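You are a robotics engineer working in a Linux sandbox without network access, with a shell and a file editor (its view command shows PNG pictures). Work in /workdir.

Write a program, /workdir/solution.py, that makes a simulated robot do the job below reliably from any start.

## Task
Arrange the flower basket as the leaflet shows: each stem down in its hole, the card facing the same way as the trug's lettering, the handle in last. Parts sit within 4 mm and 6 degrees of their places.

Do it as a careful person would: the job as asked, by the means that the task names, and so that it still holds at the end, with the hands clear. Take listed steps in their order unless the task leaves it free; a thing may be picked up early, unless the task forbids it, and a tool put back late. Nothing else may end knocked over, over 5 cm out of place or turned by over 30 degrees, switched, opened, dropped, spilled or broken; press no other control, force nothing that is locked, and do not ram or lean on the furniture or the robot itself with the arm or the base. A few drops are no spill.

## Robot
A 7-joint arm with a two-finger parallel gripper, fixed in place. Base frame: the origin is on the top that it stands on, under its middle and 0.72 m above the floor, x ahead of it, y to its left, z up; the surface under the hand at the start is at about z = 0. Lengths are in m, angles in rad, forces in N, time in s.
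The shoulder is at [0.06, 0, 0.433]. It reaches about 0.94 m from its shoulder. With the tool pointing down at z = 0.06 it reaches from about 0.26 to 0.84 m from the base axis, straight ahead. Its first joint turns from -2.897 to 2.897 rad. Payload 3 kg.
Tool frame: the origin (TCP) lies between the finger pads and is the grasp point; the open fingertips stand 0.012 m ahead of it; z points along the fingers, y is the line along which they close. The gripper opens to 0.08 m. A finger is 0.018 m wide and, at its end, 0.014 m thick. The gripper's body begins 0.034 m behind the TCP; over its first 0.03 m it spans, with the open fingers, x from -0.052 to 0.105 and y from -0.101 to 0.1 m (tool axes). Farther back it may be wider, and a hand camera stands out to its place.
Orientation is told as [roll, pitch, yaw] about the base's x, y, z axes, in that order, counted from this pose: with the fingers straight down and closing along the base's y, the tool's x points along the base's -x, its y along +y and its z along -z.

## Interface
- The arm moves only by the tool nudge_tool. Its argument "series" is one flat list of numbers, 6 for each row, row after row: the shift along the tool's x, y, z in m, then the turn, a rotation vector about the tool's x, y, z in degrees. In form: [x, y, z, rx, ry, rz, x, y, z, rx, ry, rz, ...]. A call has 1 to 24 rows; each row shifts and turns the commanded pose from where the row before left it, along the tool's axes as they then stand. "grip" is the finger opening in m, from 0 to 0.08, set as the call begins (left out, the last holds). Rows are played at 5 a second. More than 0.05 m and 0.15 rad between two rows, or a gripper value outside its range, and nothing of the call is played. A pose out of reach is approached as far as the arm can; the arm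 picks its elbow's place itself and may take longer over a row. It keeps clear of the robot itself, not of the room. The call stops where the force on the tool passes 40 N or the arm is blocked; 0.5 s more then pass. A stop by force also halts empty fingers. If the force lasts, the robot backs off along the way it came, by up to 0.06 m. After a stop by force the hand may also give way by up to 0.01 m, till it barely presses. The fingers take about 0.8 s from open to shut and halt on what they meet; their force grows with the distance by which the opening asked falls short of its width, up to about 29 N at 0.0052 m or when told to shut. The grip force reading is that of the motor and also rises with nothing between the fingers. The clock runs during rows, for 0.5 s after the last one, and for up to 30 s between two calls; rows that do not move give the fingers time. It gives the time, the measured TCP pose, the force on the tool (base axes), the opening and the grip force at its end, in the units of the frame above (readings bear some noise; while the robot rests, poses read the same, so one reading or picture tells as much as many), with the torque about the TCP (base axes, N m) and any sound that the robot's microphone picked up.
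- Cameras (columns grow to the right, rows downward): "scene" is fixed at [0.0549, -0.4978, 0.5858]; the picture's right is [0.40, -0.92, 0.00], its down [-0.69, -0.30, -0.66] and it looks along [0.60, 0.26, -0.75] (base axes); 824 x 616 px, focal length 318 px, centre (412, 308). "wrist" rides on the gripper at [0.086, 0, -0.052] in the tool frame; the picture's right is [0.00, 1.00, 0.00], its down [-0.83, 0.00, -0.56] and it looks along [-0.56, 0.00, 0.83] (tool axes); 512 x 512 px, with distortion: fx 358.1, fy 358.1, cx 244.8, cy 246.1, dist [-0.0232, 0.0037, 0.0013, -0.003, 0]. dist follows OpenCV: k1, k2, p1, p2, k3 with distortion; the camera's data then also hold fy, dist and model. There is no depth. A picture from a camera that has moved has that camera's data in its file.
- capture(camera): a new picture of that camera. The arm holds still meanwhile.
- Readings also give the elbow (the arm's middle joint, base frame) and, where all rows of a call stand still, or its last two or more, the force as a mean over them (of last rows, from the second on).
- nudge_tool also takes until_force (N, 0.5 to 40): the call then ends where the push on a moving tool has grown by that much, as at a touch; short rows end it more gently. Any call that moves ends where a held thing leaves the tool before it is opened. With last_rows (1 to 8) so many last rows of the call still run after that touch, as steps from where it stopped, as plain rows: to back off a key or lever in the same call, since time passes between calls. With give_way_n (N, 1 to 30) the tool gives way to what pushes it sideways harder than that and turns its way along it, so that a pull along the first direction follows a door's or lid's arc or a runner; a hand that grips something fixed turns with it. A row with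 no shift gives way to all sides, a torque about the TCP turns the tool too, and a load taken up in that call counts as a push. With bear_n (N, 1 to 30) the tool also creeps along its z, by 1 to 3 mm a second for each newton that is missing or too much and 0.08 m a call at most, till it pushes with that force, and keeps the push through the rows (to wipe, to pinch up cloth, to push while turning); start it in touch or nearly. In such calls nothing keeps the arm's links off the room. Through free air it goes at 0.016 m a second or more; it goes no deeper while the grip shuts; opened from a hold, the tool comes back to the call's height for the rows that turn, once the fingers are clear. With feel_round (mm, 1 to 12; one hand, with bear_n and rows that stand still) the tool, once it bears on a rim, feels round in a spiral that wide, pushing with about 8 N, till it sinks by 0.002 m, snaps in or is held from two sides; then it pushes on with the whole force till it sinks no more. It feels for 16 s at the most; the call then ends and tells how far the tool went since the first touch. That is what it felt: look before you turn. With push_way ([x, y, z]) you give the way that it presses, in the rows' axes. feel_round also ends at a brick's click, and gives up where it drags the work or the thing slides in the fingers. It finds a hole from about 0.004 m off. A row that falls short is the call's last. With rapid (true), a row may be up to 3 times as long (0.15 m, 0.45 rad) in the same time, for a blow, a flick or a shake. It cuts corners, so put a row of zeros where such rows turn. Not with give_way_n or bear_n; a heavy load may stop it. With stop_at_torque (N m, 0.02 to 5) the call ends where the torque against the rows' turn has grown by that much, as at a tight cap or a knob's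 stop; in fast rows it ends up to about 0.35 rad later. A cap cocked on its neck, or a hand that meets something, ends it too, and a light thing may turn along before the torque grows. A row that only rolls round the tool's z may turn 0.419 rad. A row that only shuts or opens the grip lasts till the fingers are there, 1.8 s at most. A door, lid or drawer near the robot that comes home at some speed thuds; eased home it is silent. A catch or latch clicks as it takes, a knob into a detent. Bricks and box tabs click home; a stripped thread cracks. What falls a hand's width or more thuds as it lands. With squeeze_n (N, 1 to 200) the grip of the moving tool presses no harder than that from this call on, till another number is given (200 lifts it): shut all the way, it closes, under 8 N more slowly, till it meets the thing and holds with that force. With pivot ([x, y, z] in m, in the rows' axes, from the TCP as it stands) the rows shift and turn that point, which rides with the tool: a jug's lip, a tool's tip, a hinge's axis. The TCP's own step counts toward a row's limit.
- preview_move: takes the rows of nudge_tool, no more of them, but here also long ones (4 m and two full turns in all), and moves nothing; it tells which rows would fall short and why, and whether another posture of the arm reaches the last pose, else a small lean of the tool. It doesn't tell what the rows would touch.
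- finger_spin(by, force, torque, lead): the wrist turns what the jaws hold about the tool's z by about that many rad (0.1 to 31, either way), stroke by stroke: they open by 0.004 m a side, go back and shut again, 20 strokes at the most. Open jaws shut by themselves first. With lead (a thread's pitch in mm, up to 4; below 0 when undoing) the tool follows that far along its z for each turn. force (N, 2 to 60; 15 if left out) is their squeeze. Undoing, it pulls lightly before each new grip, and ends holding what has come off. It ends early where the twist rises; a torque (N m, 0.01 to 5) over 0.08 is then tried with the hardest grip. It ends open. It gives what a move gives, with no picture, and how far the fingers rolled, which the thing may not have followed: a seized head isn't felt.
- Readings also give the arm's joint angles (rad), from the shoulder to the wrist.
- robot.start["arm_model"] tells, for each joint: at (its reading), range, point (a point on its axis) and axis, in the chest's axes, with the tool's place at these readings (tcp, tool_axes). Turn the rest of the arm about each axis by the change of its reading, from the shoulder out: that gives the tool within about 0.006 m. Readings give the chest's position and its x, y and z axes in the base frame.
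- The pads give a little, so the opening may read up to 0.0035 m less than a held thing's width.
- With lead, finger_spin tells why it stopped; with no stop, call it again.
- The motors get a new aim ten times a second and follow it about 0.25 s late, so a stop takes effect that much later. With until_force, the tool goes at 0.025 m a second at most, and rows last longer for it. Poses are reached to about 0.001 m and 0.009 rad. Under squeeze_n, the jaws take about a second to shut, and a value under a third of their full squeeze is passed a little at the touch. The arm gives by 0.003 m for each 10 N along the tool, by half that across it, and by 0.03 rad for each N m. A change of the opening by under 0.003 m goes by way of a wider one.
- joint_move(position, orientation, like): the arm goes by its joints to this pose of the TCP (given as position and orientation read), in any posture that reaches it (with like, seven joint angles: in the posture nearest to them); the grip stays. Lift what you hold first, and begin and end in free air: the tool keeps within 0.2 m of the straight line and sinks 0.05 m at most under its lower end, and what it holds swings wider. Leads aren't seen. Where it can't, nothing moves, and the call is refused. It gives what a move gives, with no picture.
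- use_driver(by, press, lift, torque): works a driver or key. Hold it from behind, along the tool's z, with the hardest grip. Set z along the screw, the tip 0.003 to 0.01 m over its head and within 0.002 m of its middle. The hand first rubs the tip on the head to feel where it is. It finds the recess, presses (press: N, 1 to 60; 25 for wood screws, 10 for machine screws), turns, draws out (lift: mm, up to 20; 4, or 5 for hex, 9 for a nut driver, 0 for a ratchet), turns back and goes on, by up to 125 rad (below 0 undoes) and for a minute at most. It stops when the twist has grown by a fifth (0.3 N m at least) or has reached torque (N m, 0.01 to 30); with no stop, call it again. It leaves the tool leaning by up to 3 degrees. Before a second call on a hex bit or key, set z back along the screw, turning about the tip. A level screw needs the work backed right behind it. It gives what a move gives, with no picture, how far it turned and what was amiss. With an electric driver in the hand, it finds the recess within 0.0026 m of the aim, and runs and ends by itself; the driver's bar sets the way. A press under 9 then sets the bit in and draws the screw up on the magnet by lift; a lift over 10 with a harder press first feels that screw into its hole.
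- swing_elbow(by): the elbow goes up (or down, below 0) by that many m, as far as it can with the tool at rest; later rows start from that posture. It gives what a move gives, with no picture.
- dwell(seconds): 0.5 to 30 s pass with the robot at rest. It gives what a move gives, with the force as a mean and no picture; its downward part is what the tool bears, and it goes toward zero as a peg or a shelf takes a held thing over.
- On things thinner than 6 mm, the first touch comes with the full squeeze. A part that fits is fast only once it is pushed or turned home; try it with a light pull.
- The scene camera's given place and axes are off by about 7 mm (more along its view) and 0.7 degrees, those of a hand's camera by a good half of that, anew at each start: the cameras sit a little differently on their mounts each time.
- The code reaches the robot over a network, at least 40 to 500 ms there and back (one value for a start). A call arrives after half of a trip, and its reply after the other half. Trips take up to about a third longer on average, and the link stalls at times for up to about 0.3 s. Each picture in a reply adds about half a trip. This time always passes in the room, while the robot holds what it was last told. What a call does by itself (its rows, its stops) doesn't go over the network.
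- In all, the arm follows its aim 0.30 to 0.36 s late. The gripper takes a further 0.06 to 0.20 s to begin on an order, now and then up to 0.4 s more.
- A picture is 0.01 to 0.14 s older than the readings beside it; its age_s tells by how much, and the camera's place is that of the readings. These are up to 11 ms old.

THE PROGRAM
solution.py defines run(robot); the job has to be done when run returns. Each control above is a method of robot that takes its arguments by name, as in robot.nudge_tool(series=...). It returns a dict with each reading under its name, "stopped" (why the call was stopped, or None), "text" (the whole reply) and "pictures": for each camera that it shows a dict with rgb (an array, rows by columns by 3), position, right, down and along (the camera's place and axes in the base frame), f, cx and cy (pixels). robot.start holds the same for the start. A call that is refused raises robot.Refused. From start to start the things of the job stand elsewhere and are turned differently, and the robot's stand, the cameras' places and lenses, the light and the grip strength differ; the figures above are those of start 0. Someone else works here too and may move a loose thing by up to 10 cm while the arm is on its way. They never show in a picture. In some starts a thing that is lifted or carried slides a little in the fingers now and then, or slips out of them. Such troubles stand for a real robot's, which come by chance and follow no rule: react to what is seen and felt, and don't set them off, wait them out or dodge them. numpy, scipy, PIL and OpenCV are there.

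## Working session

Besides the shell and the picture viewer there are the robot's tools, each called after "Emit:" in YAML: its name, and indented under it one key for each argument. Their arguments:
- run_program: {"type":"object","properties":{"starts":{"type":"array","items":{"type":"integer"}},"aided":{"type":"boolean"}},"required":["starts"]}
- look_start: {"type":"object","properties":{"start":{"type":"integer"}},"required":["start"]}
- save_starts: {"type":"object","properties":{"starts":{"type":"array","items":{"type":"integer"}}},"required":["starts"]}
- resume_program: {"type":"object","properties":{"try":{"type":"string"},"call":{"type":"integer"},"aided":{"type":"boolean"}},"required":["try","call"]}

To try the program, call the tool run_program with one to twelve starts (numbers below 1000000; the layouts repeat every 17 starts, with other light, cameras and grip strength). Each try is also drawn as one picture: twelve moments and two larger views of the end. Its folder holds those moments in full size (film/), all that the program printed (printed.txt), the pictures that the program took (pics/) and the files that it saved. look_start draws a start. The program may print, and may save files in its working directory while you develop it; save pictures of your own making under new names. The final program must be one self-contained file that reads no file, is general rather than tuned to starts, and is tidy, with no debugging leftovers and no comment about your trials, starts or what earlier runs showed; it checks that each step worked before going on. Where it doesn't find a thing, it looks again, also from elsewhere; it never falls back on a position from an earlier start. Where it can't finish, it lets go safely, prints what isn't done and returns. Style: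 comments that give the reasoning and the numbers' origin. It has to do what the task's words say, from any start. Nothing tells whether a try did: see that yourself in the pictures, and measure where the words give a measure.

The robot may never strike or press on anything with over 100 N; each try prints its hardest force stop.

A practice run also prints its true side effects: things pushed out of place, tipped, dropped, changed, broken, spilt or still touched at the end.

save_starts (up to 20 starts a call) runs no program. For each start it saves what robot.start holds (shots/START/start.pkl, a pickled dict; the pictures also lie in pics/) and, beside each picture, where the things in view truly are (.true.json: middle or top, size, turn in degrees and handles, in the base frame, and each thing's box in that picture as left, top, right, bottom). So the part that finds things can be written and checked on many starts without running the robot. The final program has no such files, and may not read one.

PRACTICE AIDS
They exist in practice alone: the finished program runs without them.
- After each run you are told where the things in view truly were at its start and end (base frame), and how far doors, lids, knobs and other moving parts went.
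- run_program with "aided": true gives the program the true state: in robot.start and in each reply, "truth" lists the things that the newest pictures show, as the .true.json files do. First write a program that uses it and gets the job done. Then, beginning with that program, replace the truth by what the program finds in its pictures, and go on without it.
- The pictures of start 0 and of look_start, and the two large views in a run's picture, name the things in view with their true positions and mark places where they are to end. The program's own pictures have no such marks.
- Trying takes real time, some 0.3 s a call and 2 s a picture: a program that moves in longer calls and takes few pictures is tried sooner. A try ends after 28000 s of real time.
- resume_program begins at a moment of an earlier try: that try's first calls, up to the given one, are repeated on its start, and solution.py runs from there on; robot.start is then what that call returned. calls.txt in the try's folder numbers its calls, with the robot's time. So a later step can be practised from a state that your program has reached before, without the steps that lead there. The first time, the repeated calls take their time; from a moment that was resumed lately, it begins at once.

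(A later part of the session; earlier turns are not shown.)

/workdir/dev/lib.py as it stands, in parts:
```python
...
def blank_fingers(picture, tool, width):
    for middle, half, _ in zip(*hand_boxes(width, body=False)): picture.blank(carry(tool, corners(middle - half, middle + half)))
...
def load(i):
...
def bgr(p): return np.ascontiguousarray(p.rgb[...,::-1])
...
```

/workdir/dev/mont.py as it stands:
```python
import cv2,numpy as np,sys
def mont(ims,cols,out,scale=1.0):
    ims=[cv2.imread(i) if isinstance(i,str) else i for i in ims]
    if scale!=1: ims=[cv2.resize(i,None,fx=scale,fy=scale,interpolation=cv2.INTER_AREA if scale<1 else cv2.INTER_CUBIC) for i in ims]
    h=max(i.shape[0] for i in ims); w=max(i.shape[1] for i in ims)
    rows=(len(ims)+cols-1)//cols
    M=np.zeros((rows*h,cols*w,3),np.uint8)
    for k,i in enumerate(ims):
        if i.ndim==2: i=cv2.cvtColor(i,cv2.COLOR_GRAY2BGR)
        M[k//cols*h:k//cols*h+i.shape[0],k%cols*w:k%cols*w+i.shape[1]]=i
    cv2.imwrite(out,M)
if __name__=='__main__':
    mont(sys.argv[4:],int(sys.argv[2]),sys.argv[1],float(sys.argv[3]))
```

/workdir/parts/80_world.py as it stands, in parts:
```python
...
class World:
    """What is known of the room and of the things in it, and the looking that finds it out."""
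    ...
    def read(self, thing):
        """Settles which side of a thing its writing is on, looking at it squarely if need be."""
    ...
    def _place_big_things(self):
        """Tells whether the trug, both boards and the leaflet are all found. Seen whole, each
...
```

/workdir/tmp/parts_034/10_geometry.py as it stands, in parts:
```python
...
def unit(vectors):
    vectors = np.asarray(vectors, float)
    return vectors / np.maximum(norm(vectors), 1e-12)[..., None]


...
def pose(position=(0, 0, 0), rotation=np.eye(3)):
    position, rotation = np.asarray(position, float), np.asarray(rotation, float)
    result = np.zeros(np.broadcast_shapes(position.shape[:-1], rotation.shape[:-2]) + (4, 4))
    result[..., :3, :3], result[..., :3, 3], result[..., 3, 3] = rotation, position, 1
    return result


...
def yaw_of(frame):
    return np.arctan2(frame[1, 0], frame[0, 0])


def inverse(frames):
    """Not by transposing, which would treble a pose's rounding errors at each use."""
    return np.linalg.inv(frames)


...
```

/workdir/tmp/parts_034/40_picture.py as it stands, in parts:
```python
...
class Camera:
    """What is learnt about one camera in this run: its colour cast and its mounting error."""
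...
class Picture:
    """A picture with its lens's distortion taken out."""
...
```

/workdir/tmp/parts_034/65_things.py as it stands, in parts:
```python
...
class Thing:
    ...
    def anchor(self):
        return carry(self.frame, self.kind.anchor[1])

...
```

Emit:
run_program:
  starts: [127,128,129,130,131,132,133,134,135,136,137,138]

```text
start 127: the program ran to its end; ended at 1754 s after 948 calls; force stops 0; side effects: none; picture: runs/035_start127/film.png
truly, at the start (base frame, m): blue wooden trug middle [0.355, 0.256, 0.025], turned -83.0 degrees; green foam brick middle [0.349, -0.098, 0.037], turned 92.0 degrees; red chenille rose middle [0.148, 0.636, 0.015], turned -1.0 degrees; red chenille rose middle [0.36, 0.73, 0.015], turned 119.0 degrees; pink chenille rose middle [0.214, 0.717, 0.015], turned -128.0 degrees; pink chenille rose middle [0.201, 0.388, 0.015], turned 102.0 degrees; white chenille daisy middle [0.35, 0.583, 0.06], turned 6.0 degrees; white chenille daisy middle [0.225, 0.314, 0.012], turned 160.0 degrees; chenille lavender sprig middle [0.384, 0.607, 0.08], turned -90.0 degrees; chenille lavender sprig middle [0.381, 0.505, 0.081], turned -90.0 degrees; chenille sunflower middle [0.417, 0.436, 0.03], turned -90.0 degrees; greeting card pick middle [0.425, -0.085, 0.045], turned -102.0 degrees; cane handle middle [0.471, -0.095, 0.109], turned -102.0 degrees; basket leaflet middle [0.573, 0.35, 0.133], turned -91.0 degrees; handle board middle [0.402, -0.08, 0.018], turned -102.0 degrees
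truly, at the end (base frame, m): blue wooden trug middle [0.355, 0.256, 0.025], turned -83.0 degrees; green foam brick middle [0.355, 0.256, 0.041], turned 97.0 degrees; red chenille rose middle [0.331, 0.335, 0.078], turned 27.0 degrees; red chenille rose middle [0.348, 0.175, 0.078], turned -106.0 degrees; pink chenille rose middle [0.343, 0.215, 0.078], turned -119.0 degrees; pink chenille rose middle [0.335, 0.295, 0.078], turned -75.0 degrees; white chenille daisy middle [0.368, 0.295, 0.096], turned -144.0 degrees; white chenille daisy middle [0.374, 0.216, 0.096], turned -45.0 degrees; chenille lavender sprig middle [0.361, 0.334, 0.114], turned -174.0 degrees; chenille lavender sprig middle [0.381, 0.181, 0.114], turned 170.0 degrees; chenille sunflower middle [0.374, 0.257, 0.113], turned -60.0 degrees; greeting card pick middle [0.337, 0.254, 0.079], turned -84.0 degrees; cane handle middle [0.355, 0.257, 0.123], turned 97.0 degrees; flower board middle [0.308, 0.555, 0.017], turned -90.0 degrees; basket leaflet middle [0.573, 0.35, 0.133], turned -91.0 degrees
Trying again: the card slipped out.
The basket is arranged.

start 128: the program ran to its end; ended at 720 s after 357 calls; force stops 0; side effects: none; picture: runs/035_start128/film.png
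truly, at the start (base frame, m): blue wooden trug middle [0.373, 0.046, 0.025], turned -132.0 degrees; green foam brick middle [0.139, -0.245, 0.037], turned 33.0 degrees; red chenille rose middle [0.576, 0.115, 0.023], turned -169.0 degrees; red chenille rose middle [0.33, 0.238, 0.015], turned 178.0 degrees; pink chenille rose middle [0.769, 0.32, 0.023], turned -112.0 degrees; pink chenille rose middle [0.508, 0.268, 0.044], turned 39.0 degrees; white chenille daisy middle [0.781, 0.179, 0.012], turned 34.0 degrees; white chenille daisy middle [0.523, 0.389, 0.016], turned -135.0 degrees; chenille lavender sprig middle [0.699, 0.252, 0.081], turned -134.0 degrees; chenille lavender sprig middle [0.628, 0.181, 0.081], turned -134.0 degrees; chenille sunflower middle [0.345, 0.309, 0.015], turned 125.0 degrees; greeting card pick middle [0.214, -0.275, 0.045], turned -147.0 degrees; cane handle middle [0.239, -0.315, 0.109], turned -147.0 degrees; basket leaflet middle [0.612, -0.114, 0.133], turned -135.0 degrees; flower board middle [0.61, 0.268, 0.017], turned -134.0 degrees
truly, at the end (base frame, m): blue wooden trug middle [0.373, 0.046, 0.025], turned -132.0 degrees; green foam brick middle [0.374, 0.046, 0.041], turned -132.0 degrees; red chenille rose middle [0.58, 0.116, 0.023], turned -169.0 degrees; red chenille rose middle [0.33, 0.238, 0.015], turned 178.0 degrees; pink chenille rose middle [0.767, 0.316, 0.023], turned -112.0 degrees; pink chenille rose middle [0.508, 0.268, 0.044], turned 39.0 degrees; white chenille daisy middle [0.781, 0.179, 0.012], turned 34.0 degrees; white chenille daisy middle [0.523, 0.389, 0.016], turned -135.0 degrees; chenille lavender sprig middle [0.699, 0.252, 0.081], turned -134.0 degrees; chenille lavender sprig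 middle [0.628, 0.181, 0.081], turned -134.0 degrees; chenille sunflower middle [0.345, 0.309, 0.015], turned 125.0 degrees; greeting card pick middle [0.46, 0.068, 0.031], turned 3.0 degrees; cane handle middle [0.239, -0.315, 0.109], turned -147.0 degrees; flower board middle [0.61, 0.268, 0.017], turned -134.0 degrees; basket leaflet middle [0.612, -0.114, 0.133], turned -135.0 degrees
Trying again: the brick is no longer where it was.
Trying again: the card slipped out.
Trying again: the card is out of the hand's reach.
Trying again: the card is out of the hand's reach.
Trying again: the card is out of the hand's reach.
Trying again: the card is out of the hand's reach.
Trying again: the card is out of the hand's reach.
Trying again: the card is out of the hand's reach.
Trying again: the card is out of the hand's reach.
Trying again: the card is out of the hand's reach.
Trying again: the card is out of the hand's reach.
Giving up: too many steps failed.
Not done: card in hole 3 of the front row; pink rose in hole 2 of the front row; pink rose in hole 4 of the front row; red rose in hole 1 of the front row; red rose in hole 5 of the front row; daisy in hole 2 of the back row; daisy in hole 4 of the back row; sunflower in hole 3 of the back row; lavender in hole 1 of the back row; lavender in hole 5 of the back row; handle in the trug

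start 129: the program ran to its end; ended at 1201 s after 685 calls; force stops 0; side effects: none; picture: runs/035_start129/film.png
truly, at the start (base frame, m): blue wooden trug middle [0.502, 0.269, 0.025], turned -103.0 degrees; green foam brick middle [0.778, 0.284, 0.037], turned -12.0 degrees; red chenille rose middle [0.285, 0.424, 0.023], turned -1.0 degrees; red chenille rose middle [0.264, 0.371, 0.023], turned 27.0 degrees; pink chenille rose middle [0.386, 0.177, 0.015], turned 99.0 degrees; pink chenille rose middle [0.335, 0.389, 0.015], turned -146.0 degrees; white chenille daisy middle [0.267, 0.183, 0.012], turned 119.0 degrees; white chenille daisy middle [0.025, 0.27, 0.016], turned -86.0 degrees; chenille lavender sprig middle [0.094, 0.383, 0.081], turned 0.0 degrees; chenille lavender sprig middle [0.195, 0.381, 0.081], turned 0.0 degrees; chenille sunflower middle [-0.026, 0.339, 0.019], turned -151.0 degrees; greeting card pick middle [0.777, 0.376, 0.045], turned 13.0 degrees; cane handle middle [0.766, 0.421, 0.109], turned 13.0 degrees; basket leaflet middle [0.34, 0.568, 0.133], turned 0.0 degrees; flower board middle [0.145, 0.308, 0.017], turned 0.0 degrees
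truly, at the end (base frame, m): blue wooden trug middle [0.502, 0.269, 0.025], turned -103.0 degrees; green foam brick middle [0.502, 0.269, 0.041], turned -103.0 degrees; red chenille rose middle [0.503, 0.35, 0.078], turned -60.0 degrees; red chenille rose middle [0.467, 0.195, 0.078], turned 165.0 degrees; pink chenille rose middle [0.476, 0.232, 0.078], turned 179.0 degrees; pink chenille rose middle [0.495, 0.31, 0.078], turned -75.0 degrees; white chenille daisy middle [0.525, 0.305, 0.096], turned -103.0 degrees; white chenille daisy middle [0.509, 0.224, 0.096], turned -120.0 degrees; chenille lavender sprig middle [0.499, 0.184, 0.114], turned 150.0 degrees; chenille lavender sprig middle [0.533, 0.342, 0.114], turned -5.0 degrees; chenille sunflower middle [0.517, 0.262, 0.113], turned -119.0 degrees; greeting card pick middle [0.484, 0.273, 0.079], turned -103.0 degrees; cane handle middle [0.502, 0.27, 0.123], turned 77.0 degrees; basket leaflet middle [0.34, 0.568, 0.133], turned 0.0 degrees; flower board middle [0.145, 0.308, 0.017], turned 0.0 degrees
Trying again: the red rose slipped out.
The basket is arranged.

start 130: the program ran to its end; ended at 1545 s after 750 calls; force stops 0; side effects: none; picture: runs/035_start130/film.png
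truly, at the start (base frame, m): blue wooden trug middle [0.433, -0.015, 0.025], turned -133.0 degrees; green foam brick middle [0.211, -0.317, 0.037], turned -144.0 degrees; red chenille rose middle [0.779, 0.233, 0.023], turned -112.0 degrees; red chenille rose middle [0.333, 0.081, 0.015], turned -59.0 degrees; pink chenille rose middle [0.783, 0.361, 0.015], turned 134.0 degrees; pink chenille rose middle [0.403, 0.103, 0.015], turned -121.0 degrees; white chenille daisy middle [0.461, 0.16, 0.016], turned 75.0 degrees; white chenille daisy middle [0.593, 0.081, 0.016], turned 144.0 degrees; chenille lavender sprig middle [0.736, 0.199, 0.081], turned -134.0 degrees; chenille lavender sprig middle [0.665, 0.127, 0.081], turned -134.0 degrees; chenille sunflower middle [0.531, -0.062, 0.015], turned 145.0 degrees; greeting card pick middle [0.308, -0.322, 0.045], turned -117.0 degrees; cane handle middle [0.35, -0.344, 0.109], turned -117.0 degrees; flower board middle [0.646, 0.214, 0.017], turned -134.0 degrees; basket leaflet middle [0.691, -0.112, 0.133], turned -135.0 degrees
truly, at the end (base frame, m): blue wooden trug middle [0.433, -0.015, 0.025], turned -133.0 degrees; green foam brick middle [0.434, -0.016, 0.041], turned -133.0 degrees; red chenille rose middle [0.369, -0.064, 0.078], turned 30.0 degrees; red chenille rose middle [0.477, 0.052, 0.078], turned -31.0 degrees; pink chenille rose middle [0.394, -0.034, 0.078], turned -164.0 degrees; pink chenille rose middle [0.448, 0.024, 0.078], turned -105.0 degrees; white chenille daisy middle [0.417, -0.057, 0.096], turned -179.0 degrees; white chenille daisy middle [0.472, 0.0, 0.096], turned -105.0 degrees; chenille lavender sprig middle [0.391, -0.089, 0.114], turned -4.0 degrees; chenille lavender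 sprig middle [0.502, 0.033, 0.114], turned 149.0 degrees; chenille sunflower middle [0.448, -0.026, 0.113], turned -106.0 degrees; greeting card pick middle [0.42, -0.004, 0.079], turned -132.0 degrees; cane handle middle [0.434, -0.015, 0.123], turned 47.0 degrees; basket leaflet middle [0.691, -0.112, 0.133], turned -135.0 degrees; flower board middle [0.646, 0.214, 0.017], turned -134.0 degrees
Trying again: the red rose slipped out.
The basket is arranged.

start 131: the program ran to its end; ended at 1407 s after 935 calls; force stops 0; side effects: none; picture: runs/035_start131/film.png
truly, at the start (base frame, m): blue wooden trug middle [0.329, 0.039, 0.025], turned -90.0 degrees; green foam brick middle [0.439, -0.305, 0.029], turned 82.0 degrees; red chenille rose middle [0.367, 0.524, 0.023], turned 40.0 degrees; red chenille rose middle [0.425, 0.247, 0.015], turned 36.0 degrees; pink chenille rose middle [0.243, 0.525, 0.023], turned -1.0 degrees; pink chenille rose middle [0.212, 0.029, 0.015], turned 126.0 degrees; white chenille daisy middle [0.142, 0.481, 0.012], turned -63.0 degrees; white chenille daisy middle [0.184, 0.229, 0.016], turned -26.0 degrees; chenille lavender sprig middle [0.373, 0.416, 0.081], turned -91.0 degrees; chenille lavender sprig middle [0.37, 0.314, 0.081], turned -91.0 degrees; chenille sunflower middle [0.256, 0.45, 0.036], turned -56.0 degrees; greeting card pick middle [0.254, -0.272, 0.045], turned -79.0 degrees; cane handle middle [0.3, -0.263, 0.109], turned -79.0 degrees; flower board middle [0.297, 0.365, 0.017], turned -91.0 degrees; basket leaflet middle [0.554, 0.167, 0.133], turned -91.0 degrees
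truly, at the end (base frame, m): blue wooden trug middle [0.329, 0.039, 0.025], turned -90.0 degrees; green foam brick middle [0.328, 0.039, 0.041], turned 90.0 degrees; red chenille rose middle [0.312, 0.118, 0.078], turned -13.0 degrees; red chenille rose middle [0.31, -0.041, 0.078], turned -45.0 degrees; pink chenille rose middle [0.312, -0.002, 0.078], turned -150.0 degrees; pink chenille rose middle [0.313, 0.08, 0.078], turned -16.0 degrees; white chenille daisy middle [0.343, 0.081, 0.096], turned -77.0 degrees; white chenille daisy middle [0.345, 0.001, 0.096], turned -105.0 degrees; chenille lavender sprig middle [0.344, -0.044, 0.114], turned 155.0 degrees; chenille lavender sprig middle [0.341, 0.118, 0.114], turned -91.0 degrees; chenille sunflower middle [0.345, 0.042, 0.113], turned -105.0 degrees; greeting card pick middle [0.31, 0.039, 0.079], turned -92.0 degrees; cane handle middle [0.329, 0.039, 0.123], turned -90.0 degrees; basket leaflet middle [0.554, 0.167, 0.133], turned -91.0 degrees; handle board middle [0.231, -0.276, 0.018], turned -79.0 degrees
Trying again: the arm found no way to the red rose.
The basket is arranged.

start 132: the program ran to its end; ended at 1163 s after 703 calls; force stops 0; side effects: none; picture: runs/035_start132/film.png
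truly, at the start (base frame, m): blue wooden trug middle [0.321, 0.183, 0.025], turned -25.0 degrees; green foam brick middle [0.339, -0.156, 0.037], turned -115.0 degrees; red chenille rose middle [0.44, 0.458, 0.015], turned 14.0 degrees; red chenille rose middle [0.19, 0.606, 0.015], turned 118.0 degrees; pink chenille rose middle [0.387, 0.555, 0.023], turned -28.0 degrees; pink chenille rose middle [0.438, 0.352, 0.015], turned -154.0 degrees; white chenille daisy middle [0.276, 0.672, 0.011], turned 106.0 degrees; white chenille daisy middle [0.195, 0.54, 0.016], turned -15.0 degrees; chenille lavender sprig middle [0.383, 0.506, 0.081], turned -90.0 degrees; chenille lavender sprig middle [0.381, 0.405, 0.081], turned -90.0 degrees; chenille sunflower middle [0.153, 0.349, 0.019], turned -118.0 degrees; greeting card pick middle [0.41, -0.189, 0.045], turned -115.0 degrees; cane handle middle [0.452, -0.208, 0.109], turned -115.0 degrees; flower board middle [0.308, 0.455, 0.017], turned -90.0 degrees
truly, at the end (base frame, m): blue wooden trug middle [0.321, 0.183, 0.025], turned -25.0 degrees; green foam brick middle [0.323, 0.184, 0.041], turned 155.0 degrees; red chenille rose middle [0.388, 0.137, 0.078], turned -164.0 degrees; red chenille rose middle [0.242, 0.203, 0.078], turned -15.0 degrees; pink chenille rose middle [0.353, 0.154, 0.078], turned -164.0 degrees; pink chenille rose middle [0.281, 0.187, 0.078], turned -120.0 degrees; white chenille daisy middle [0.367, 0.18, 0.096], turned 105.0 degrees; white chenille daisy middle [0.294, 0.213, 0.096], turned 1.0 degrees; chenille lavender sprig middle [0.404, 0.164, 0.114], turned -150.0 degrees; chenille lavender sprig middle [0.256, 0.234, 0.115], turned -91.0 degrees; chenille sunflower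 middle [0.331, 0.2, 0.113], turned -66.0 degrees; greeting card pick middle [0.314, 0.169, 0.079], turned -26.0 degrees; cane handle middle [0.321, 0.184, 0.123], turned 155.0 degrees; basket leaflet middle [0.569, 0.271, 0.133], turned -90.0 degrees; handle board middle [0.389, -0.179, 0.018], turned -115.0 degrees
The basket is arranged.

start 133: the program ran to its end; ended at 1447 s after 849 calls; force stops 0; side effects: none; picture: runs/035_start133/film.png
truly, at the start (base frame, m): blue wooden trug middle [0.362, -0.019, 0.025], turned 138.0 degrees; green foam brick middle [0.21, -0.259, 0.037], turned -139.0 degrees; red chenille rose middle [0.592, 0.044, 0.023], turned -107.0 degrees; red chenille rose middle [0.691, 0.358, 0.015], turned 173.0 degrees; pink chenille rose middle [0.764, 0.268, 0.01], turned 15.0 degrees; pink chenille rose middle [0.537, -0.018, 0.015], turned -28.0 degrees; white chenille daisy middle [0.432, 0.098, 0.012], turned -148.0 degrees; white chenille daisy middle [0.766, 0.143, 0.016], turned -2.0 degrees; chenille lavender sprig middle [0.697, 0.149, 0.081], turned -136.0 degrees; chenille lavender sprig middle [0.623, 0.08, 0.081], turned -136.0 degrees; chenille sunflower middle [0.614, 0.161, 0.079], turned -136.0 degrees; greeting card pick middle [0.261, -0.317, 0.045], turned -139.0 degrees; cane handle middle [0.292, -0.353, 0.109], turned -139.0 degrees; basket leaflet middle [0.645, -0.152, 0.133], turned -136.0 degrees; flower board middle [0.608, 0.167, 0.017], turned -136.0 degrees
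truly, at the end (base frame, m): blue wooden trug middle [0.362, -0.019, 0.025], turned 138.0 degrees; green foam brick middle [0.362, -0.019, 0.041], turned -42.0 degrees; red chenille rose middle [0.313, 0.047, 0.078], turned 0.0 degrees; red chenille rose middle [0.432, -0.061, 0.078], turned -90.0 degrees; pink chenille rose middle [0.401, -0.034, 0.078], turned 106.0 degrees; pink chenille rose middle [0.344, 0.018, 0.078], turned 1.0 degrees; white chenille daisy middle [0.322, -0.007, 0.096], turned -86.0 degrees; white chenille daisy middle [0.381, -0.06, 0.096], turned -152.0 degrees; chenille lavender sprig middle [0.294, 0.026, 0.114], turned -10.0 degrees; chenille lavender sprig middle [0.41, -0.086, 0.115], turned -163.0 degrees; chenille sunflower middle [0.355, -0.03, 0.113], turned -34.0 degrees; greeting card pick middle [0.373, -0.006, 0.079], turned 139.0 degrees; cane handle middle [0.362, -0.019, 0.123], turned 138.0 degrees; handle board middle [0.246, -0.3, 0.018], turned -139.0 degrees; basket leaflet middle [0.645, -0.152, 0.133], turned -136.0 degrees
Trying again: no daisy was found.
Trying again: no daisy was found.
The basket is arranged.

start 134: the program ran to its end; ended at 1356 s after 842 calls; force stops 0; side effects: none; picture: runs/035_start134/film.png
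truly, at the start (base frame, m): blue wooden trug middle [0.308, 0.36, 0.025], turned -90.0 degrees; green foam brick middle [0.27, 0.028, 0.037], turned 105.0 degrees; red chenille rose middle [0.171, 0.515, 0.015], turned 95.0 degrees; red chenille rose middle [0.218, 0.721, 0.028], turned 9.0 degrees; pink chenille rose middle [0.38, 0.424, 0.015], turned -19.0 degrees; pink chenille rose middle [0.47, 0.703, 0.01], turned -11.0 degrees; white chenille daisy middle [0.158, 0.622, 0.011], turned 29.0 degrees; white chenille daisy middle [0.235, 0.219, 0.012], turned 179.0 degrees; chenille lavender sprig middle [0.383, 0.706, 0.081], turned -90.0 degrees; chenille lavender sprig middle [0.381, 0.605, 0.081], turned -90.0 degrees; chenille sunflower middle [0.268, 0.75, 0.019], turned -172.0 degrees; greeting card pick middle [0.385, 0.043, 0.045], turned -82.0 degrees; cane handle middle [0.432, 0.049, 0.109], turned -82.0 degrees
truly, at the end (base frame, m): blue wooden trug middle [0.308, 0.361, 0.025], turned -90.0 degrees; green foam brick middle [0.307, 0.362, 0.041], turned -90.0 degrees; red chenille rose middle [0.291, 0.281, 0.078], turned -165.0 degrees; red chenille rose middle [0.291, 0.441, 0.078], turned -118.0 degrees; pink chenille rose middle [0.291, 0.401, 0.078], turned -15.0 degrees; pink chenille rose middle [0.292, 0.323, 0.078], turned 151.0 degrees; white chenille daisy middle [0.322, 0.404, 0.096], turned 90.0 degrees; white chenille daisy middle [0.324, 0.324, 0.096], turned -16.0 degrees; chenille lavender sprig middle [0.321, 0.281, 0.114], turned -45.0 degrees; chenille lavender sprig middle [0.325, 0.443, 0.115], turned -75.0 degrees; chenille sunflower middle [0.321, 0.36, 0.113], turned -30.0 degrees; greeting card pick middle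 [0.29, 0.361, 0.079], turned -91.0 degrees; cane handle middle [0.308, 0.361, 0.123], turned 90.0 degrees; basket leaflet middle [0.542, 0.434, 0.133], turned -92.0 degrees; flower board middle [0.308, 0.655, 0.017], turned -90.0 degrees
Trying again: the pink rose slipped out.
The basket is arranged.

start 135: the program ran to its end; ended at 2079 s after 1118 calls; force stops 0; side effects: none; picture: runs/035_start135/film.png
truly, at the start (base frame, m): blue wooden trug middle [0.316, 0.357, 0.025], turned -89.0 degrees; green foam brick middle [0.307, 0.049, 0.037], turned 68.0 degrees; red chenille rose middle [0.471, 0.74, 0.015], turned -42.0 degrees; red chenille rose middle [0.158, 0.795, 0.015], turned 42.0 degrees; pink chenille rose middle [0.219, 0.506, 0.023], turned 177.0 degrees; pink chenille rose middle [0.246, 0.249, 0.015], turned 131.0 degrees; white chenille daisy middle [0.28, 0.561, 0.02], turned -6.0 degrees; white chenille daisy middle [0.418, 0.454, 0.012], turned 0.0 degrees; chenille lavender sprig middle [0.383, 0.706, 0.081], turned -90.0 degrees; chenille lavender sprig middle [0.381, 0.605, 0.081], turned -90.0 degrees; chenille sunflower middle [0.1, 0.561, 0.015], turned 168.0 degrees; greeting card pick middle [0.372, 0.006, 0.045], turned -105.0 degrees; cane handle middle [0.417, -0.006, 0.109], turned -105.0 degrees; handle board middle [0.35, 0.012, 0.018], turned -105.0 degrees
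truly, at the end (base frame, m): blue wooden trug middle [0.316, 0.357, 0.025], turned -89.0 degrees; green foam brick middle [0.316, 0.358, 0.041], turned -88.0 degrees; red chenille rose middle [0.303, 0.277, 0.078], turned -135.0 degrees; red chenille rose middle [0.299, 0.436, 0.078], turned -74.0 degrees; pink chenille rose middle [0.298, 0.398, 0.078], turned -14.0 degrees; pink chenille rose middle [0.301, 0.319, 0.078], turned -119.0 degrees; white chenille daisy middle [0.332, 0.397, 0.096], turned -45.0 degrees; white chenille daisy middle [0.332, 0.32, 0.096], turned -30.0 degrees; chenille lavender sprig middle [0.333, 0.275, 0.114], turned -119.0 degrees; chenille lavender sprig middle [0.328, 0.441, 0.114], turned -150.0 degrees; chenille sunflower middle [0.33, 0.357, 0.113], turned -50.0 degrees; greeting card pick middle [0.298, 0.357, 0.079], turned -89.0 degrees; cane handle middle [0.318, 0.357, 0.123], turned -88.0 degrees; flower board middle [0.308, 0.656, 0.017], turned -90.0 degrees; basket leaflet middle [0.559, 0.474, 0.133], turned -90.0 degrees
Trying again: the card slipped out.
Trying again: the card slipped out.
Trying again: the fingers did not get the card.
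Trying again: the fingers did not get the card.
Trying again: the fingers did not get the card.
The basket is arranged.

start 136: the program ran to its end; ended at 1551 s after 825 calls; force stops 0; side effects: none; picture: runs/035_start136/film.png
truly, at the start (base frame, m): blue wooden trug middle [0.238, -0.425, 0.025], turned 6.0 degrees; green foam brick middle [0.205, -0.728, 0.037], turned -72.0 degrees; red chenille rose middle [0.465, -0.087, 0.01], turned -11.0 degrees; red chenille rose middle [0.356, -0.047, 0.023], turned 171.0 degrees; pink chenille rose middle [0.152, -0.256, 0.009], turned -171.0 degrees; pink chenille rose middle [0.431, -0.47, 0.015], turned -39.0 degrees; white chenille daisy middle [0.218, -0.119, 0.02], turned -5.0 degrees; white chenille daisy middle [0.415, -0.269, 0.012], turned -25.0 degrees; chenille lavender sprig middle [0.383, -0.094, 0.081], turned -90.0 degrees; chenille lavender sprig middle [0.382, -0.195, 0.081], turned -90.0 degrees; chenille sunflower middle [0.402, 0.038, 0.015], turned -99.0 degrees; greeting card pick middle [0.279, -0.703, 0.045], turned -72.0 degrees; cane handle middle [0.324, -0.688, 0.109], turned -72.0 degrees; basket leaflet middle [0.568, -0.34, 0.133], turned -90.0 degrees; flower board middle [0.308, -0.145, 0.017], turned -90.0 degrees
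truly, at the end (base frame, m): blue wooden trug middle [0.238, -0.425, 0.025], turned 6.0 degrees; green foam brick middle [0.239, -0.425, 0.041], turned -174.0 degrees; red chenille rose middle [0.163, -0.449, 0.078], turned -47.0 degrees; red chenille rose middle [0.319, -0.432, 0.078], turned -90.0 degrees; pink chenille rose middle [0.202, -0.445, 0.078], turned 61.0 degrees; pink chenille rose middle [0.281, -0.435, 0.078], turned -45.0 degrees; white chenille daisy middle [0.275, -0.403, 0.096], turned -179.0 degrees; white chenille daisy middle [0.199, -0.411, 0.096], turned 162.0 degrees; chenille lavender sprig middle [0.315, -0.401, 0.114], turned -61.0 degrees; chenille lavender sprig middle [0.16, -0.417, 0.115], turned 174.0 degrees; chenille sunflower middle [0.24, -0.406, 0.113], turned 156.0 degrees; greeting card pick middle [0.242, -0.442, 0.079], turned 6.0 degrees; cane handle middle [0.239, -0.423, 0.123], turned -174.0 degrees; basket leaflet middle [0.568, -0.34, 0.133], turned -90.0 degrees; handle board middle [0.257, -0.711, 0.018], turned -72.0 degrees; flower board middle [0.308, -0.145, 0.017], turned -90.0 degrees
Trying again: the brick is no longer where it was.
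Trying again: the pink rose slipped out.
Trying again: the daisy slipped out.
The basket is arranged.

start 137: the program ran to its end; ended at 111 s after 42 calls; force stops 0; side effects: none; picture: runs/035_start137/film.png
truly, at the start (base frame, m): blue wooden trug middle [0.363, 0.003, 0.025], turned -51.0 degrees; green foam brick middle [0.619, -0.2, 0.037], turned 107.0 degrees; red chenille rose middle [0.196, 0.021, 0.015], turned -34.0 degrees; red chenille rose middle [0.317, 0.316, 0.01], turned 13.0 degrees; pink chenille rose middle [0.301, -0.043, 0.015], turned 89.0 degrees; pink chenille rose middle [0.206, 0.442, 0.015], turned -111.0 degrees; white chenille daisy middle [0.39, 0.206, 0.012], turned -170.0 degrees; white chenille daisy middle [0.203, 0.114, 0.016], turned -50.0 degrees; chenille lavender sprig middle [0.196, 0.346, 0.081], turned -45.0 degrees; chenille lavender sprig middle [0.266, 0.273, 0.081], turned -45.0 degrees; chenille sunflower middle [0.124, 0.398, 0.019], turned -156.0 degrees; greeting card pick middle [0.688, -0.155, 0.045], turned -74.0 degrees; cane handle middle [0.733, -0.142, 0.109], turned -74.0 degrees; basket leaflet middle [0.5, 0.302, 0.133], turned -45.0 degrees
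truly, at the end (base frame, m): blue wooden trug middle [0.363, 0.003, 0.025], turned -51.0 degrees; green foam brick middle [0.619, -0.2, 0.037], turned 107.0 degrees; red chenille rose middle [0.196, 0.021, 0.015], turned -34.0 degrees; red chenille rose middle [0.317, 0.316, 0.01], turned 13.0 degrees; pink chenille rose middle [0.301, -0.043, 0.015], turned 89.0 degrees; pink chenille rose middle [0.206, 0.442, 0.015], turned -111.0 degrees; white chenille daisy middle [0.39, 0.206, 0.012], turned -170.0 degrees; white chenille daisy middle [0.203, 0.114, 0.016], turned -50.0 degrees; chenille lavender sprig middle [0.196, 0.346, 0.081], turned -45.0 degrees; chenille lavender sprig middle [0.266, 0.273, 0.081], turned -45.0 degrees; chenille sunflower middle [0.124, 0.398, 0.019], turned -156.0 degrees; greeting card pick middle [0.688, -0.155, 0.045], turned -74.0 degrees; cane handle middle [0.733, -0.142, 0.109], turned -74.0 degrees; flower board middle [0.179, 0.257, 0.017], turned -45.0 degrees
Giving up: the trug, the boards and the leaflet were not all found.
Not done: brick in the trug; card in hole 3 of the front row; pink rose in hole 2 of the front row; pink rose in hole 4 of the front row; red rose in hole 1 of the front row; red rose in hole 5 of the front row; daisy in hole 2 of the back row; daisy in hole 4 of the back row; sunflower in hole 3 of the back row; lavender in hole 1 of the back row; lavender in hole 5 of the back row; handle in the trug

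start 138: the program ran to its end; ended at 1613 s after 942 calls; force stops 0; side effects: none; picture: runs/035_start138/film.png
truly, at the start (base frame, m): blue wooden trug middle [0.33, 0.143, 0.025], turned -87.0 degrees; green foam brick middle [0.263, -0.148, 0.037], turned -94.0 degrees; red chenille rose middle [0.431, 0.48, 0.015], turned 149.0 degrees; red chenille rose middle [0.43, 0.172, 0.015], turned -48.0 degrees; pink chenille rose middle [0.315, 0.683, 0.036], turned 37.0 degrees; pink chenille rose middle [0.437, 0.382, 0.015], turned -174.0 degrees; white chenille daisy middle [0.283, 0.649, 0.011], turned 178.0 degrees; white chenille daisy middle [0.193, 0.16, 0.012], turned 171.0 degrees; chenille lavender sprig middle [0.378, 0.499, 0.081], turned -92.0 degrees; chenille lavender sprig middle [0.374, 0.398, 0.081], turned -92.0 degrees; chenille sunflower middle [0.398, 0.567, 0.019], turned 123.0 degrees; greeting card pick middle [0.341, -0.154, 0.045], turned -94.0 degrees; cane handle middle [0.388, -0.157, 0.109], turned -94.0 degrees; basket leaflet middle [0.568, 0.26, 0.133], turned -90.0 degrees
truly, at the end (base frame, m): blue wooden trug middle [0.33, 0.143, 0.025], turned -87.0 degrees; green foam brick middle [0.33, 0.145, 0.041], turned 93.0 degrees; red chenille rose middle [0.319, 0.065, 0.078], turned -45.0 degrees; red chenille rose middle [0.311, 0.224, 0.078], turned -14.0 degrees; pink chenille rose middle [0.313, 0.183, 0.078], turned -30.0 degrees; pink chenille rose middle [0.317, 0.103, 0.078], turned -120.0 degrees; white chenille daisy middle [0.343, 0.183, 0.096], turned 31.0 degrees; white chenille daisy middle [0.347, 0.108, 0.096], turned 119.0 degrees; chenille lavender sprig middle [0.351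, 0.067, 0.115], turned 149.0 degrees; chenille lavender sprig middle [0.342, 0.228, 0.114], turned -48.0 degrees; chenille sunflower middle [0.35, 0.146, 0.113], turned -16.0 degrees; greeting card pick middle [0.312, 0.144, 0.079], turned -87.0 degrees; cane handle middle [0.326, 0.142, 0.123], turned -87.0 degrees; basket leaflet middle [0.568, 0.26, 0.133], turned -90.0 degrees; flower board middle [0.302, 0.449, 0.017], turned -92.0 degrees
Trying again: the card slipped out.
Trying again: the fingers did not get the daisy.
Trying again: the daisy is out of the hand's reach.
Trying again: the daisy is out of the hand's reach.
Trying again: the daisy is out of the hand's reach.
Trying again: the daisy slipped out.
The basket is arranged.
```

```bash
cd /workdir; export OMP_NUM_THREADS=1; cat > tmp/k1.py <<'EOF'
import sys; runs=sys.argv[1:]; MAIN='k1' in sys.argv[0]; sys.argv[0]='x'
exec(open('/workdir/dev/lib.py').read())
import types
def tidy_pics(run,lo=0,hi=10**9,cam=None):
    d='/workdir/runs/'+run; cam=cam or Camera(); out={}
    for f in sorted(glob.glob(d+'/pics/*_wrist.png'),key=lambda f:int(os.path.basename(f).split('_')[0])):
        n=int(os.path.basename(f).split('_')[0])
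        if lo<=n<=hi:
            j=json.load(open(f[:-3]+'json')); j['rgb']=cv2.imread(f)[...,::-1]; p=Picture(j,cam)
            M=pose((0.086,0,-0.052),np.column_stack([(0,1,0),unit(np.array((-0.829,0,-0.559))),unit(np.array((-0.559,0,0.829)))]))
            p.tool=p.given@inverse(M); blank_fingers(p,p.tool,0.08); out[n]=p
    return out
def note(*w): print('  ',*[('<%s %s %.0f>'%(x.kind.name,x.anchor.round(3),np.degrees(yaw_of(x.frame))) if isinstance(x,Thing) else '%.3g'%x if isinstance(x,float) else x) for x in w],flush=True)
if MAIN:
    P=tidy_pics(runs[0],1); print(list(P))
    eyes=types.SimpleNamespace(pictures=list(P.values())); w=World(None,eyes); w.look=lambda *a:print('look')
    _tb=tell_board
    def tell_board(b,p,*a): f=_tb(b,p,*a); note('tell',b,float(f)); return f
    print(w._place_big_things())
    ims=[cv2.resize(bgr(p),(320,320)) for p in P.values()]; ims+=[0*ims[0]]*(-len(ims)%5)
    cv2.imwrite('tmp/b.png',np.vstack([np.hstack(ims[i:i+5]) for i in range(0,len(ims),5)]))
EOF
python3 -W ignore tmp/k1.py 035_start137
```

```text
[6, 13, 17, 21, 31, 42, 52]
   big <trug [ 0.363 -0.001  0.045] 129> 0.876 0.649 0.48
look
look
   big <flower board [0.18  0.253 0.008] 135> 0.867 0.454 0.445
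   tell <flower board [0.18  0.253 0.008] -45> 0.809
False
```

View /workdir/tmp/b.png

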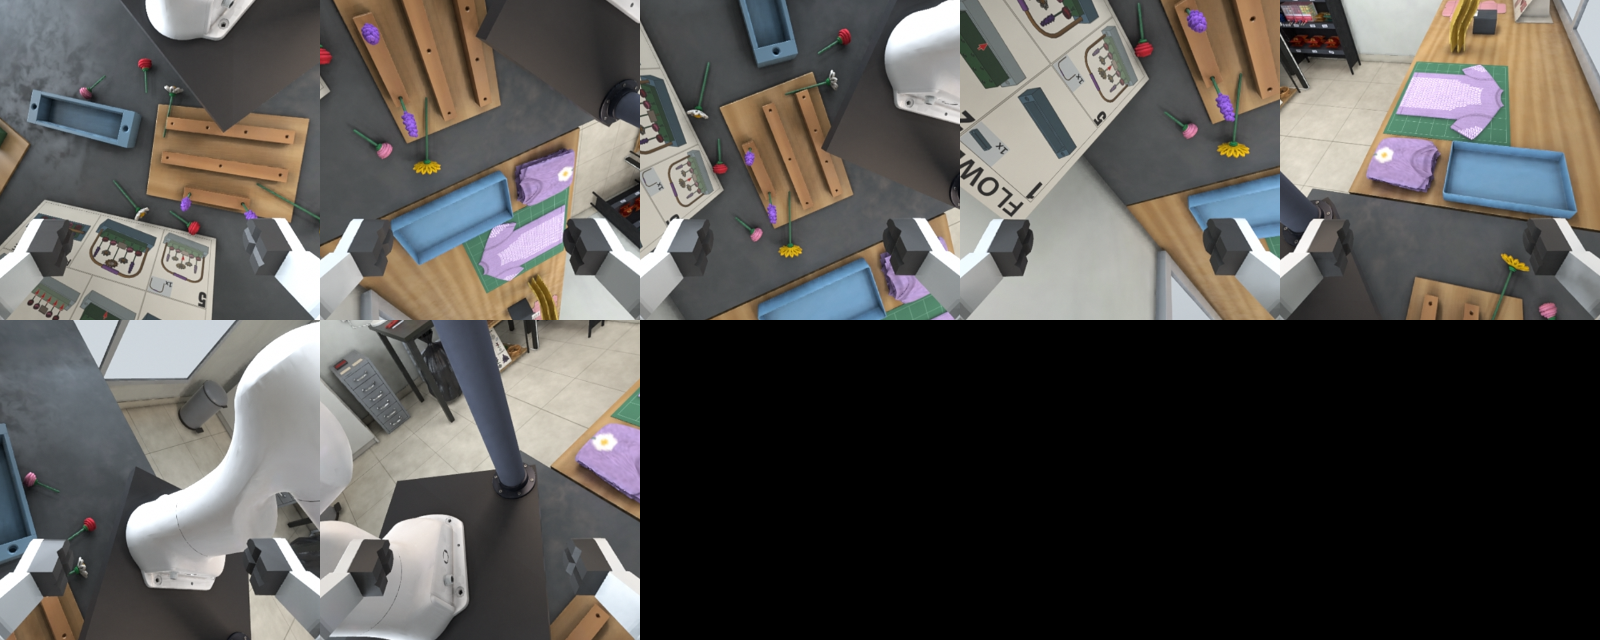

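View /workdir/runs/035_start128/film.png

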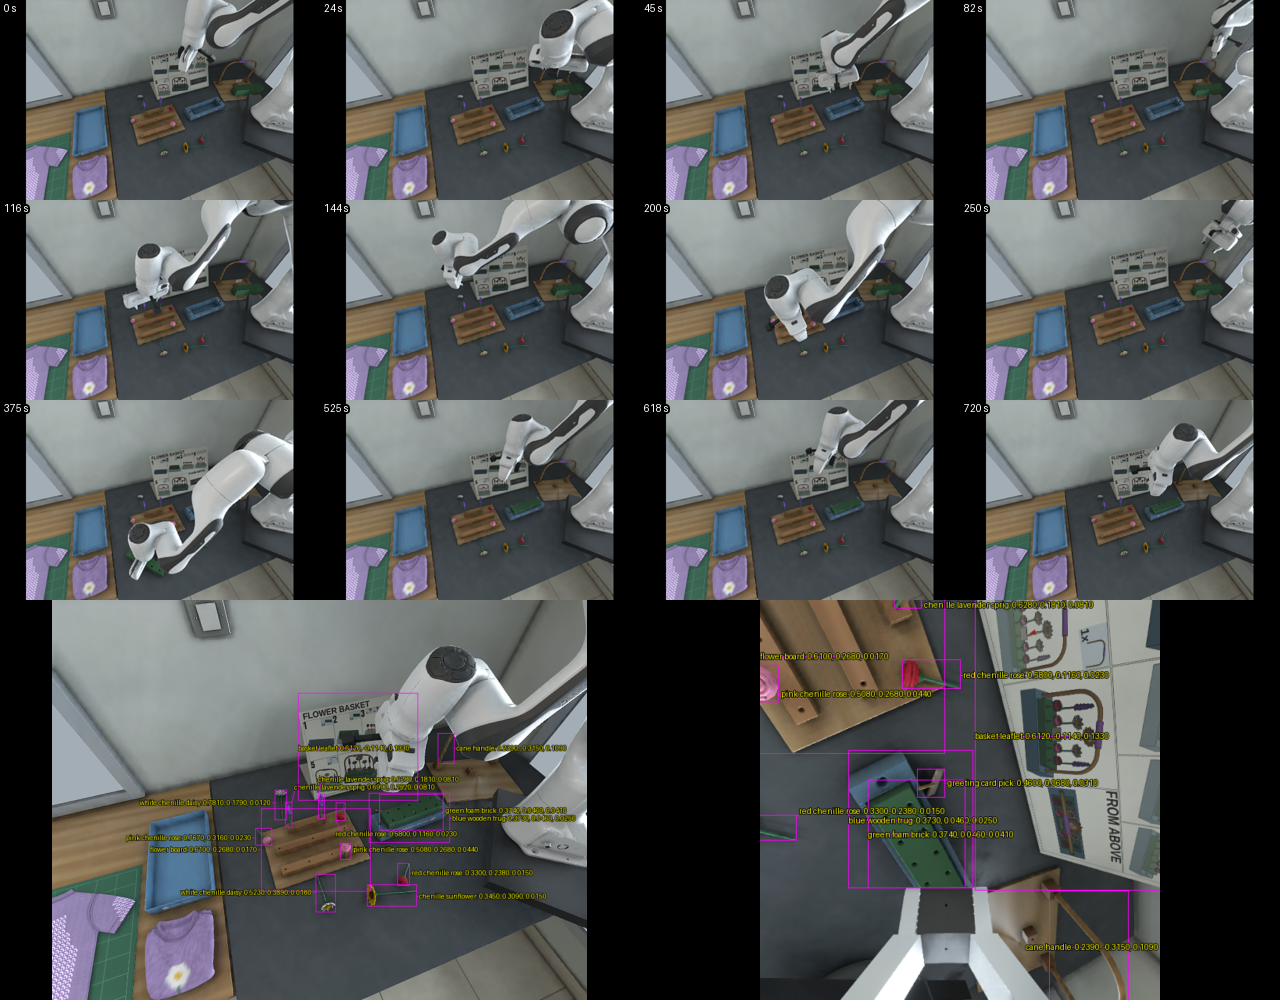

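```bash
cd /workdir; cat parts/50_table.py parts/75_room.py; cat runs/035_start137/calls.txt | cut -c1-110 | head -50; python3 -c "
import cv2,glob,numpy as np
fs=sorted(glob.glob('runs/035_start137/pics/*scene.png')); print(fs)
ims=[cv2.imread(f) for f in fs[-4:]]
cv2.imwrite('tmp/b.png',np.vstack([np.hstack(ims[:2]),np.hstack(ims[2:])]))"
```

```text
# ---------------------------------------------------------------------------------------------
# A first, rough map: where on the table there are things at all.
# ---------------------------------------------------------------------------------------------

CELL = 0.01
_LINE = np.arange(-1.1, 1.1, CELL)
GROUND = np.stack([*np.meshgrid(_LINE, _LINE, indexing="ij"), np.zeros((len(_LINE),) * 2)], -1)


def disc(radius):
    return cv2.getStructuringElement(cv2.MORPH_ELLIPSE, (2 * radius + 1,) * 2)


def coloured_ground(picture):
    """The cells of GROUND under big coloured things that have dark, grey table round them.
    That leaves out the leaflet's prints and whatever lies on the wooden table next door."""
    places = GROUND + 0.02 * UP
    pixels, way = picture.pixels(places), picture.eye - places
    seen = picture.shows(pixels) & (norm(way[..., :2]) < 2.2 * way[..., 2]) & (norm(GROUND) < 1.0)
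    _, saturation, value = cv2.split(cv2.cvtColor(255 * picture.sample(picture.balanced(), pixels), cv2.COLOR_RGB2HSV))
    coloured = seen & (saturation > 0.27) & (value > 20)
    labels, count = ndimage.label(cv2.morphologyEx(coloured.astype(np.uint8), cv2.MORPH_OPEN, disc(2)))
    found = np.zeros_like(seen)
    for index in range(1, count + 1):
        blob = (labels == index).astype(np.uint8)
        rim = seen & (cv2.dilate(blob, disc(4)) > cv2.dilate(blob, disc(1)))
        dark = (saturation[rim] < 0.27) & (value[rim] < 1.1 * np.percentile(value[blob > 0], 80))
        if 0.007 < blob.sum() * CELL ** 2 < 0.25 and dark.sum() > 0.58 * rim.sum():
            found |= blob > 0
    return found


def fence(corners):
    """Walls round the convex hull of places known to be inside the room."""
    hull = cv2.convexHull(np.asarray(corners, np.float32)[:, :2].copy())
    hull = cv2.approxPolyDP(hull, 0.015, True)[:, 0].astype(float)
    walls = []
    for a, b in zip(hull, np.roll(hull, -1, 0)):
        out = unit((b[1] - a[1], a[0] - b[0]))
        out *= np.sign(out @ (a - hull.mean(0)))
        walls.append(box(flat_pose(*a, np.arctan2(out[1], out[0])), (0, -3, -1), (1, 3, 2)))
    return Shape(walls)


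# ---------------------------------------------------------------------------------------------
# The room: the walls, and the table next door.
# ---------------------------------------------------------------------------------------------

SKEW = 0.07  # rad by which the leaflet may stand askew of the walls


def beyond(frame, half, height):
    """All that lies past a line along frame's x, on its +y side. The line's direction is unsure,
    so it bends inward from half a length either side of the origin."""
    return [box(frame @ flat_pose(side * half, 0, -side * SKEW), (-3, 0, -1), (3, 1, height))
            for side in (-1, 1)]


def table_side(pictures, frame, first):
    """Walks outward along frame's y, from first on, till the table's grey ends or no picture shows
    more of it. Returns how far that is, and whether something coloured lies beyond."""
    offsets = np.arange(first - 0.02, first + 0.9, 0.01)
    places = carry(frame, lattice(np.linspace(-0.3, 0.3, 31), offsets, 0)).reshape(31, -1, 3)
    steps, tints, count = (np.zeros((31, len(offsets) - 4)) for _ in range(3))
    for picture in pictures:
        pixels = picture.pixels(places)
        shades, seen = np.log(picture.sample(picture.balanced(), pixels) + 1e-3), picture.shows(pixels)
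        both = seen[:, 4:] & seen[:, :-4]
        steps += both * (shades[:, 4:] - shades[:, :-4]).max(-1)
        tints += both * np.ptp(shades[:, 4:], axis=-1)
        count += both
    # Over 40 mm the table's own shade changes by under 10 %; wall and wood are brighter by 25 %.
    edge, shown = steps > 0.2 * count + 1e-9, (count > 0).sum(0)
    ends = (edge.sum(0) > 0.6 * shown) | (shown < 8)
    end = ends.argmax() if ends.any() else len(ends) - 1
    coloured = (tints > 0.3 * count + 1e-9)[:, end:end + 5].sum() > 0.4 * shown[end:end + 5].sum()
    return offsets[end + 2], coloured


def room(leaflet, inside, pictures):
    """The leaflet stands against the back wall. Past each side of the table there is either
    another wall or, if it is coloured, a table with things up to 60 mm high on it."""
    boxes = beyond(leaflet @ pose((0, LEAFLET_DEPTH, 0)), 0.1, 2)
    for side in (-1, 1):
        frame = leaflet @ flat_pose(0, -0.15, side * np.pi / 2)
        first = carry(inverse(frame), inside)[:, 1].max()
        offset, coloured = table_side(pictures, frame, first + 0.01)
        boxes += beyond(frame @ pose((0, offset, 0)), 0.1, 0.06 if coloured else 2)
    return Shape(boxes)
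1 0.2 s capture
2 30.5 s capture
3 51.4 s preview_move
4 54.1 s nudge_tool
5 54.4 s capture
6 59.0 s preview_move
7 60.1 s nudge_tool
8 61.6 s nudge_tool
9 64.8 s joint_move
10 65.0 s capture
11 66.7 s nudge_tool
12 67.1 s preview_move
13 69.0 s nudge_tool
14 69.3 s capture
15 69.9 s capture
16 70.5 s preview_move
17 72.6 s nudge_tool
18 72.8 s capture
19 75.1 s nudge_tool
20 75.6 s capture
21 77.4 s preview_move
22 79.5 s nudge_tool
23 81.5 s joint_move
24 83.3 s nudge_tool
25 85.6 s nudge_tool
26 85.8 s capture
27 87.0 s preview_move
28 88.7 s nudge_tool
29 90.5 s nudge_tool
30 92.2 s nudge_tool
31 93.9 s nudge_tool
32 95.6 s nudge_tool
33 97.3 s nudge_tool
34 97.5 s capture
35 101.3 s preview_move
36 102.8 s nudge_tool
37 104.3 s nudge_tool
38 105.8 s nudge_tool
39 107.4 s nudge_tool
40 108.9 s nudge_tool
41 110.6 s nudge_tool
42 110.9 s capture
['runs/035_start137/pics/000_scene.png', 'runs/035_start137/pics/001_scene.png', 'runs/035_start137/pics/002_scene.png', 'runs/035_start137/pics/018_scene.png', 'runs/035_start137/pics/024_scene.png']
```

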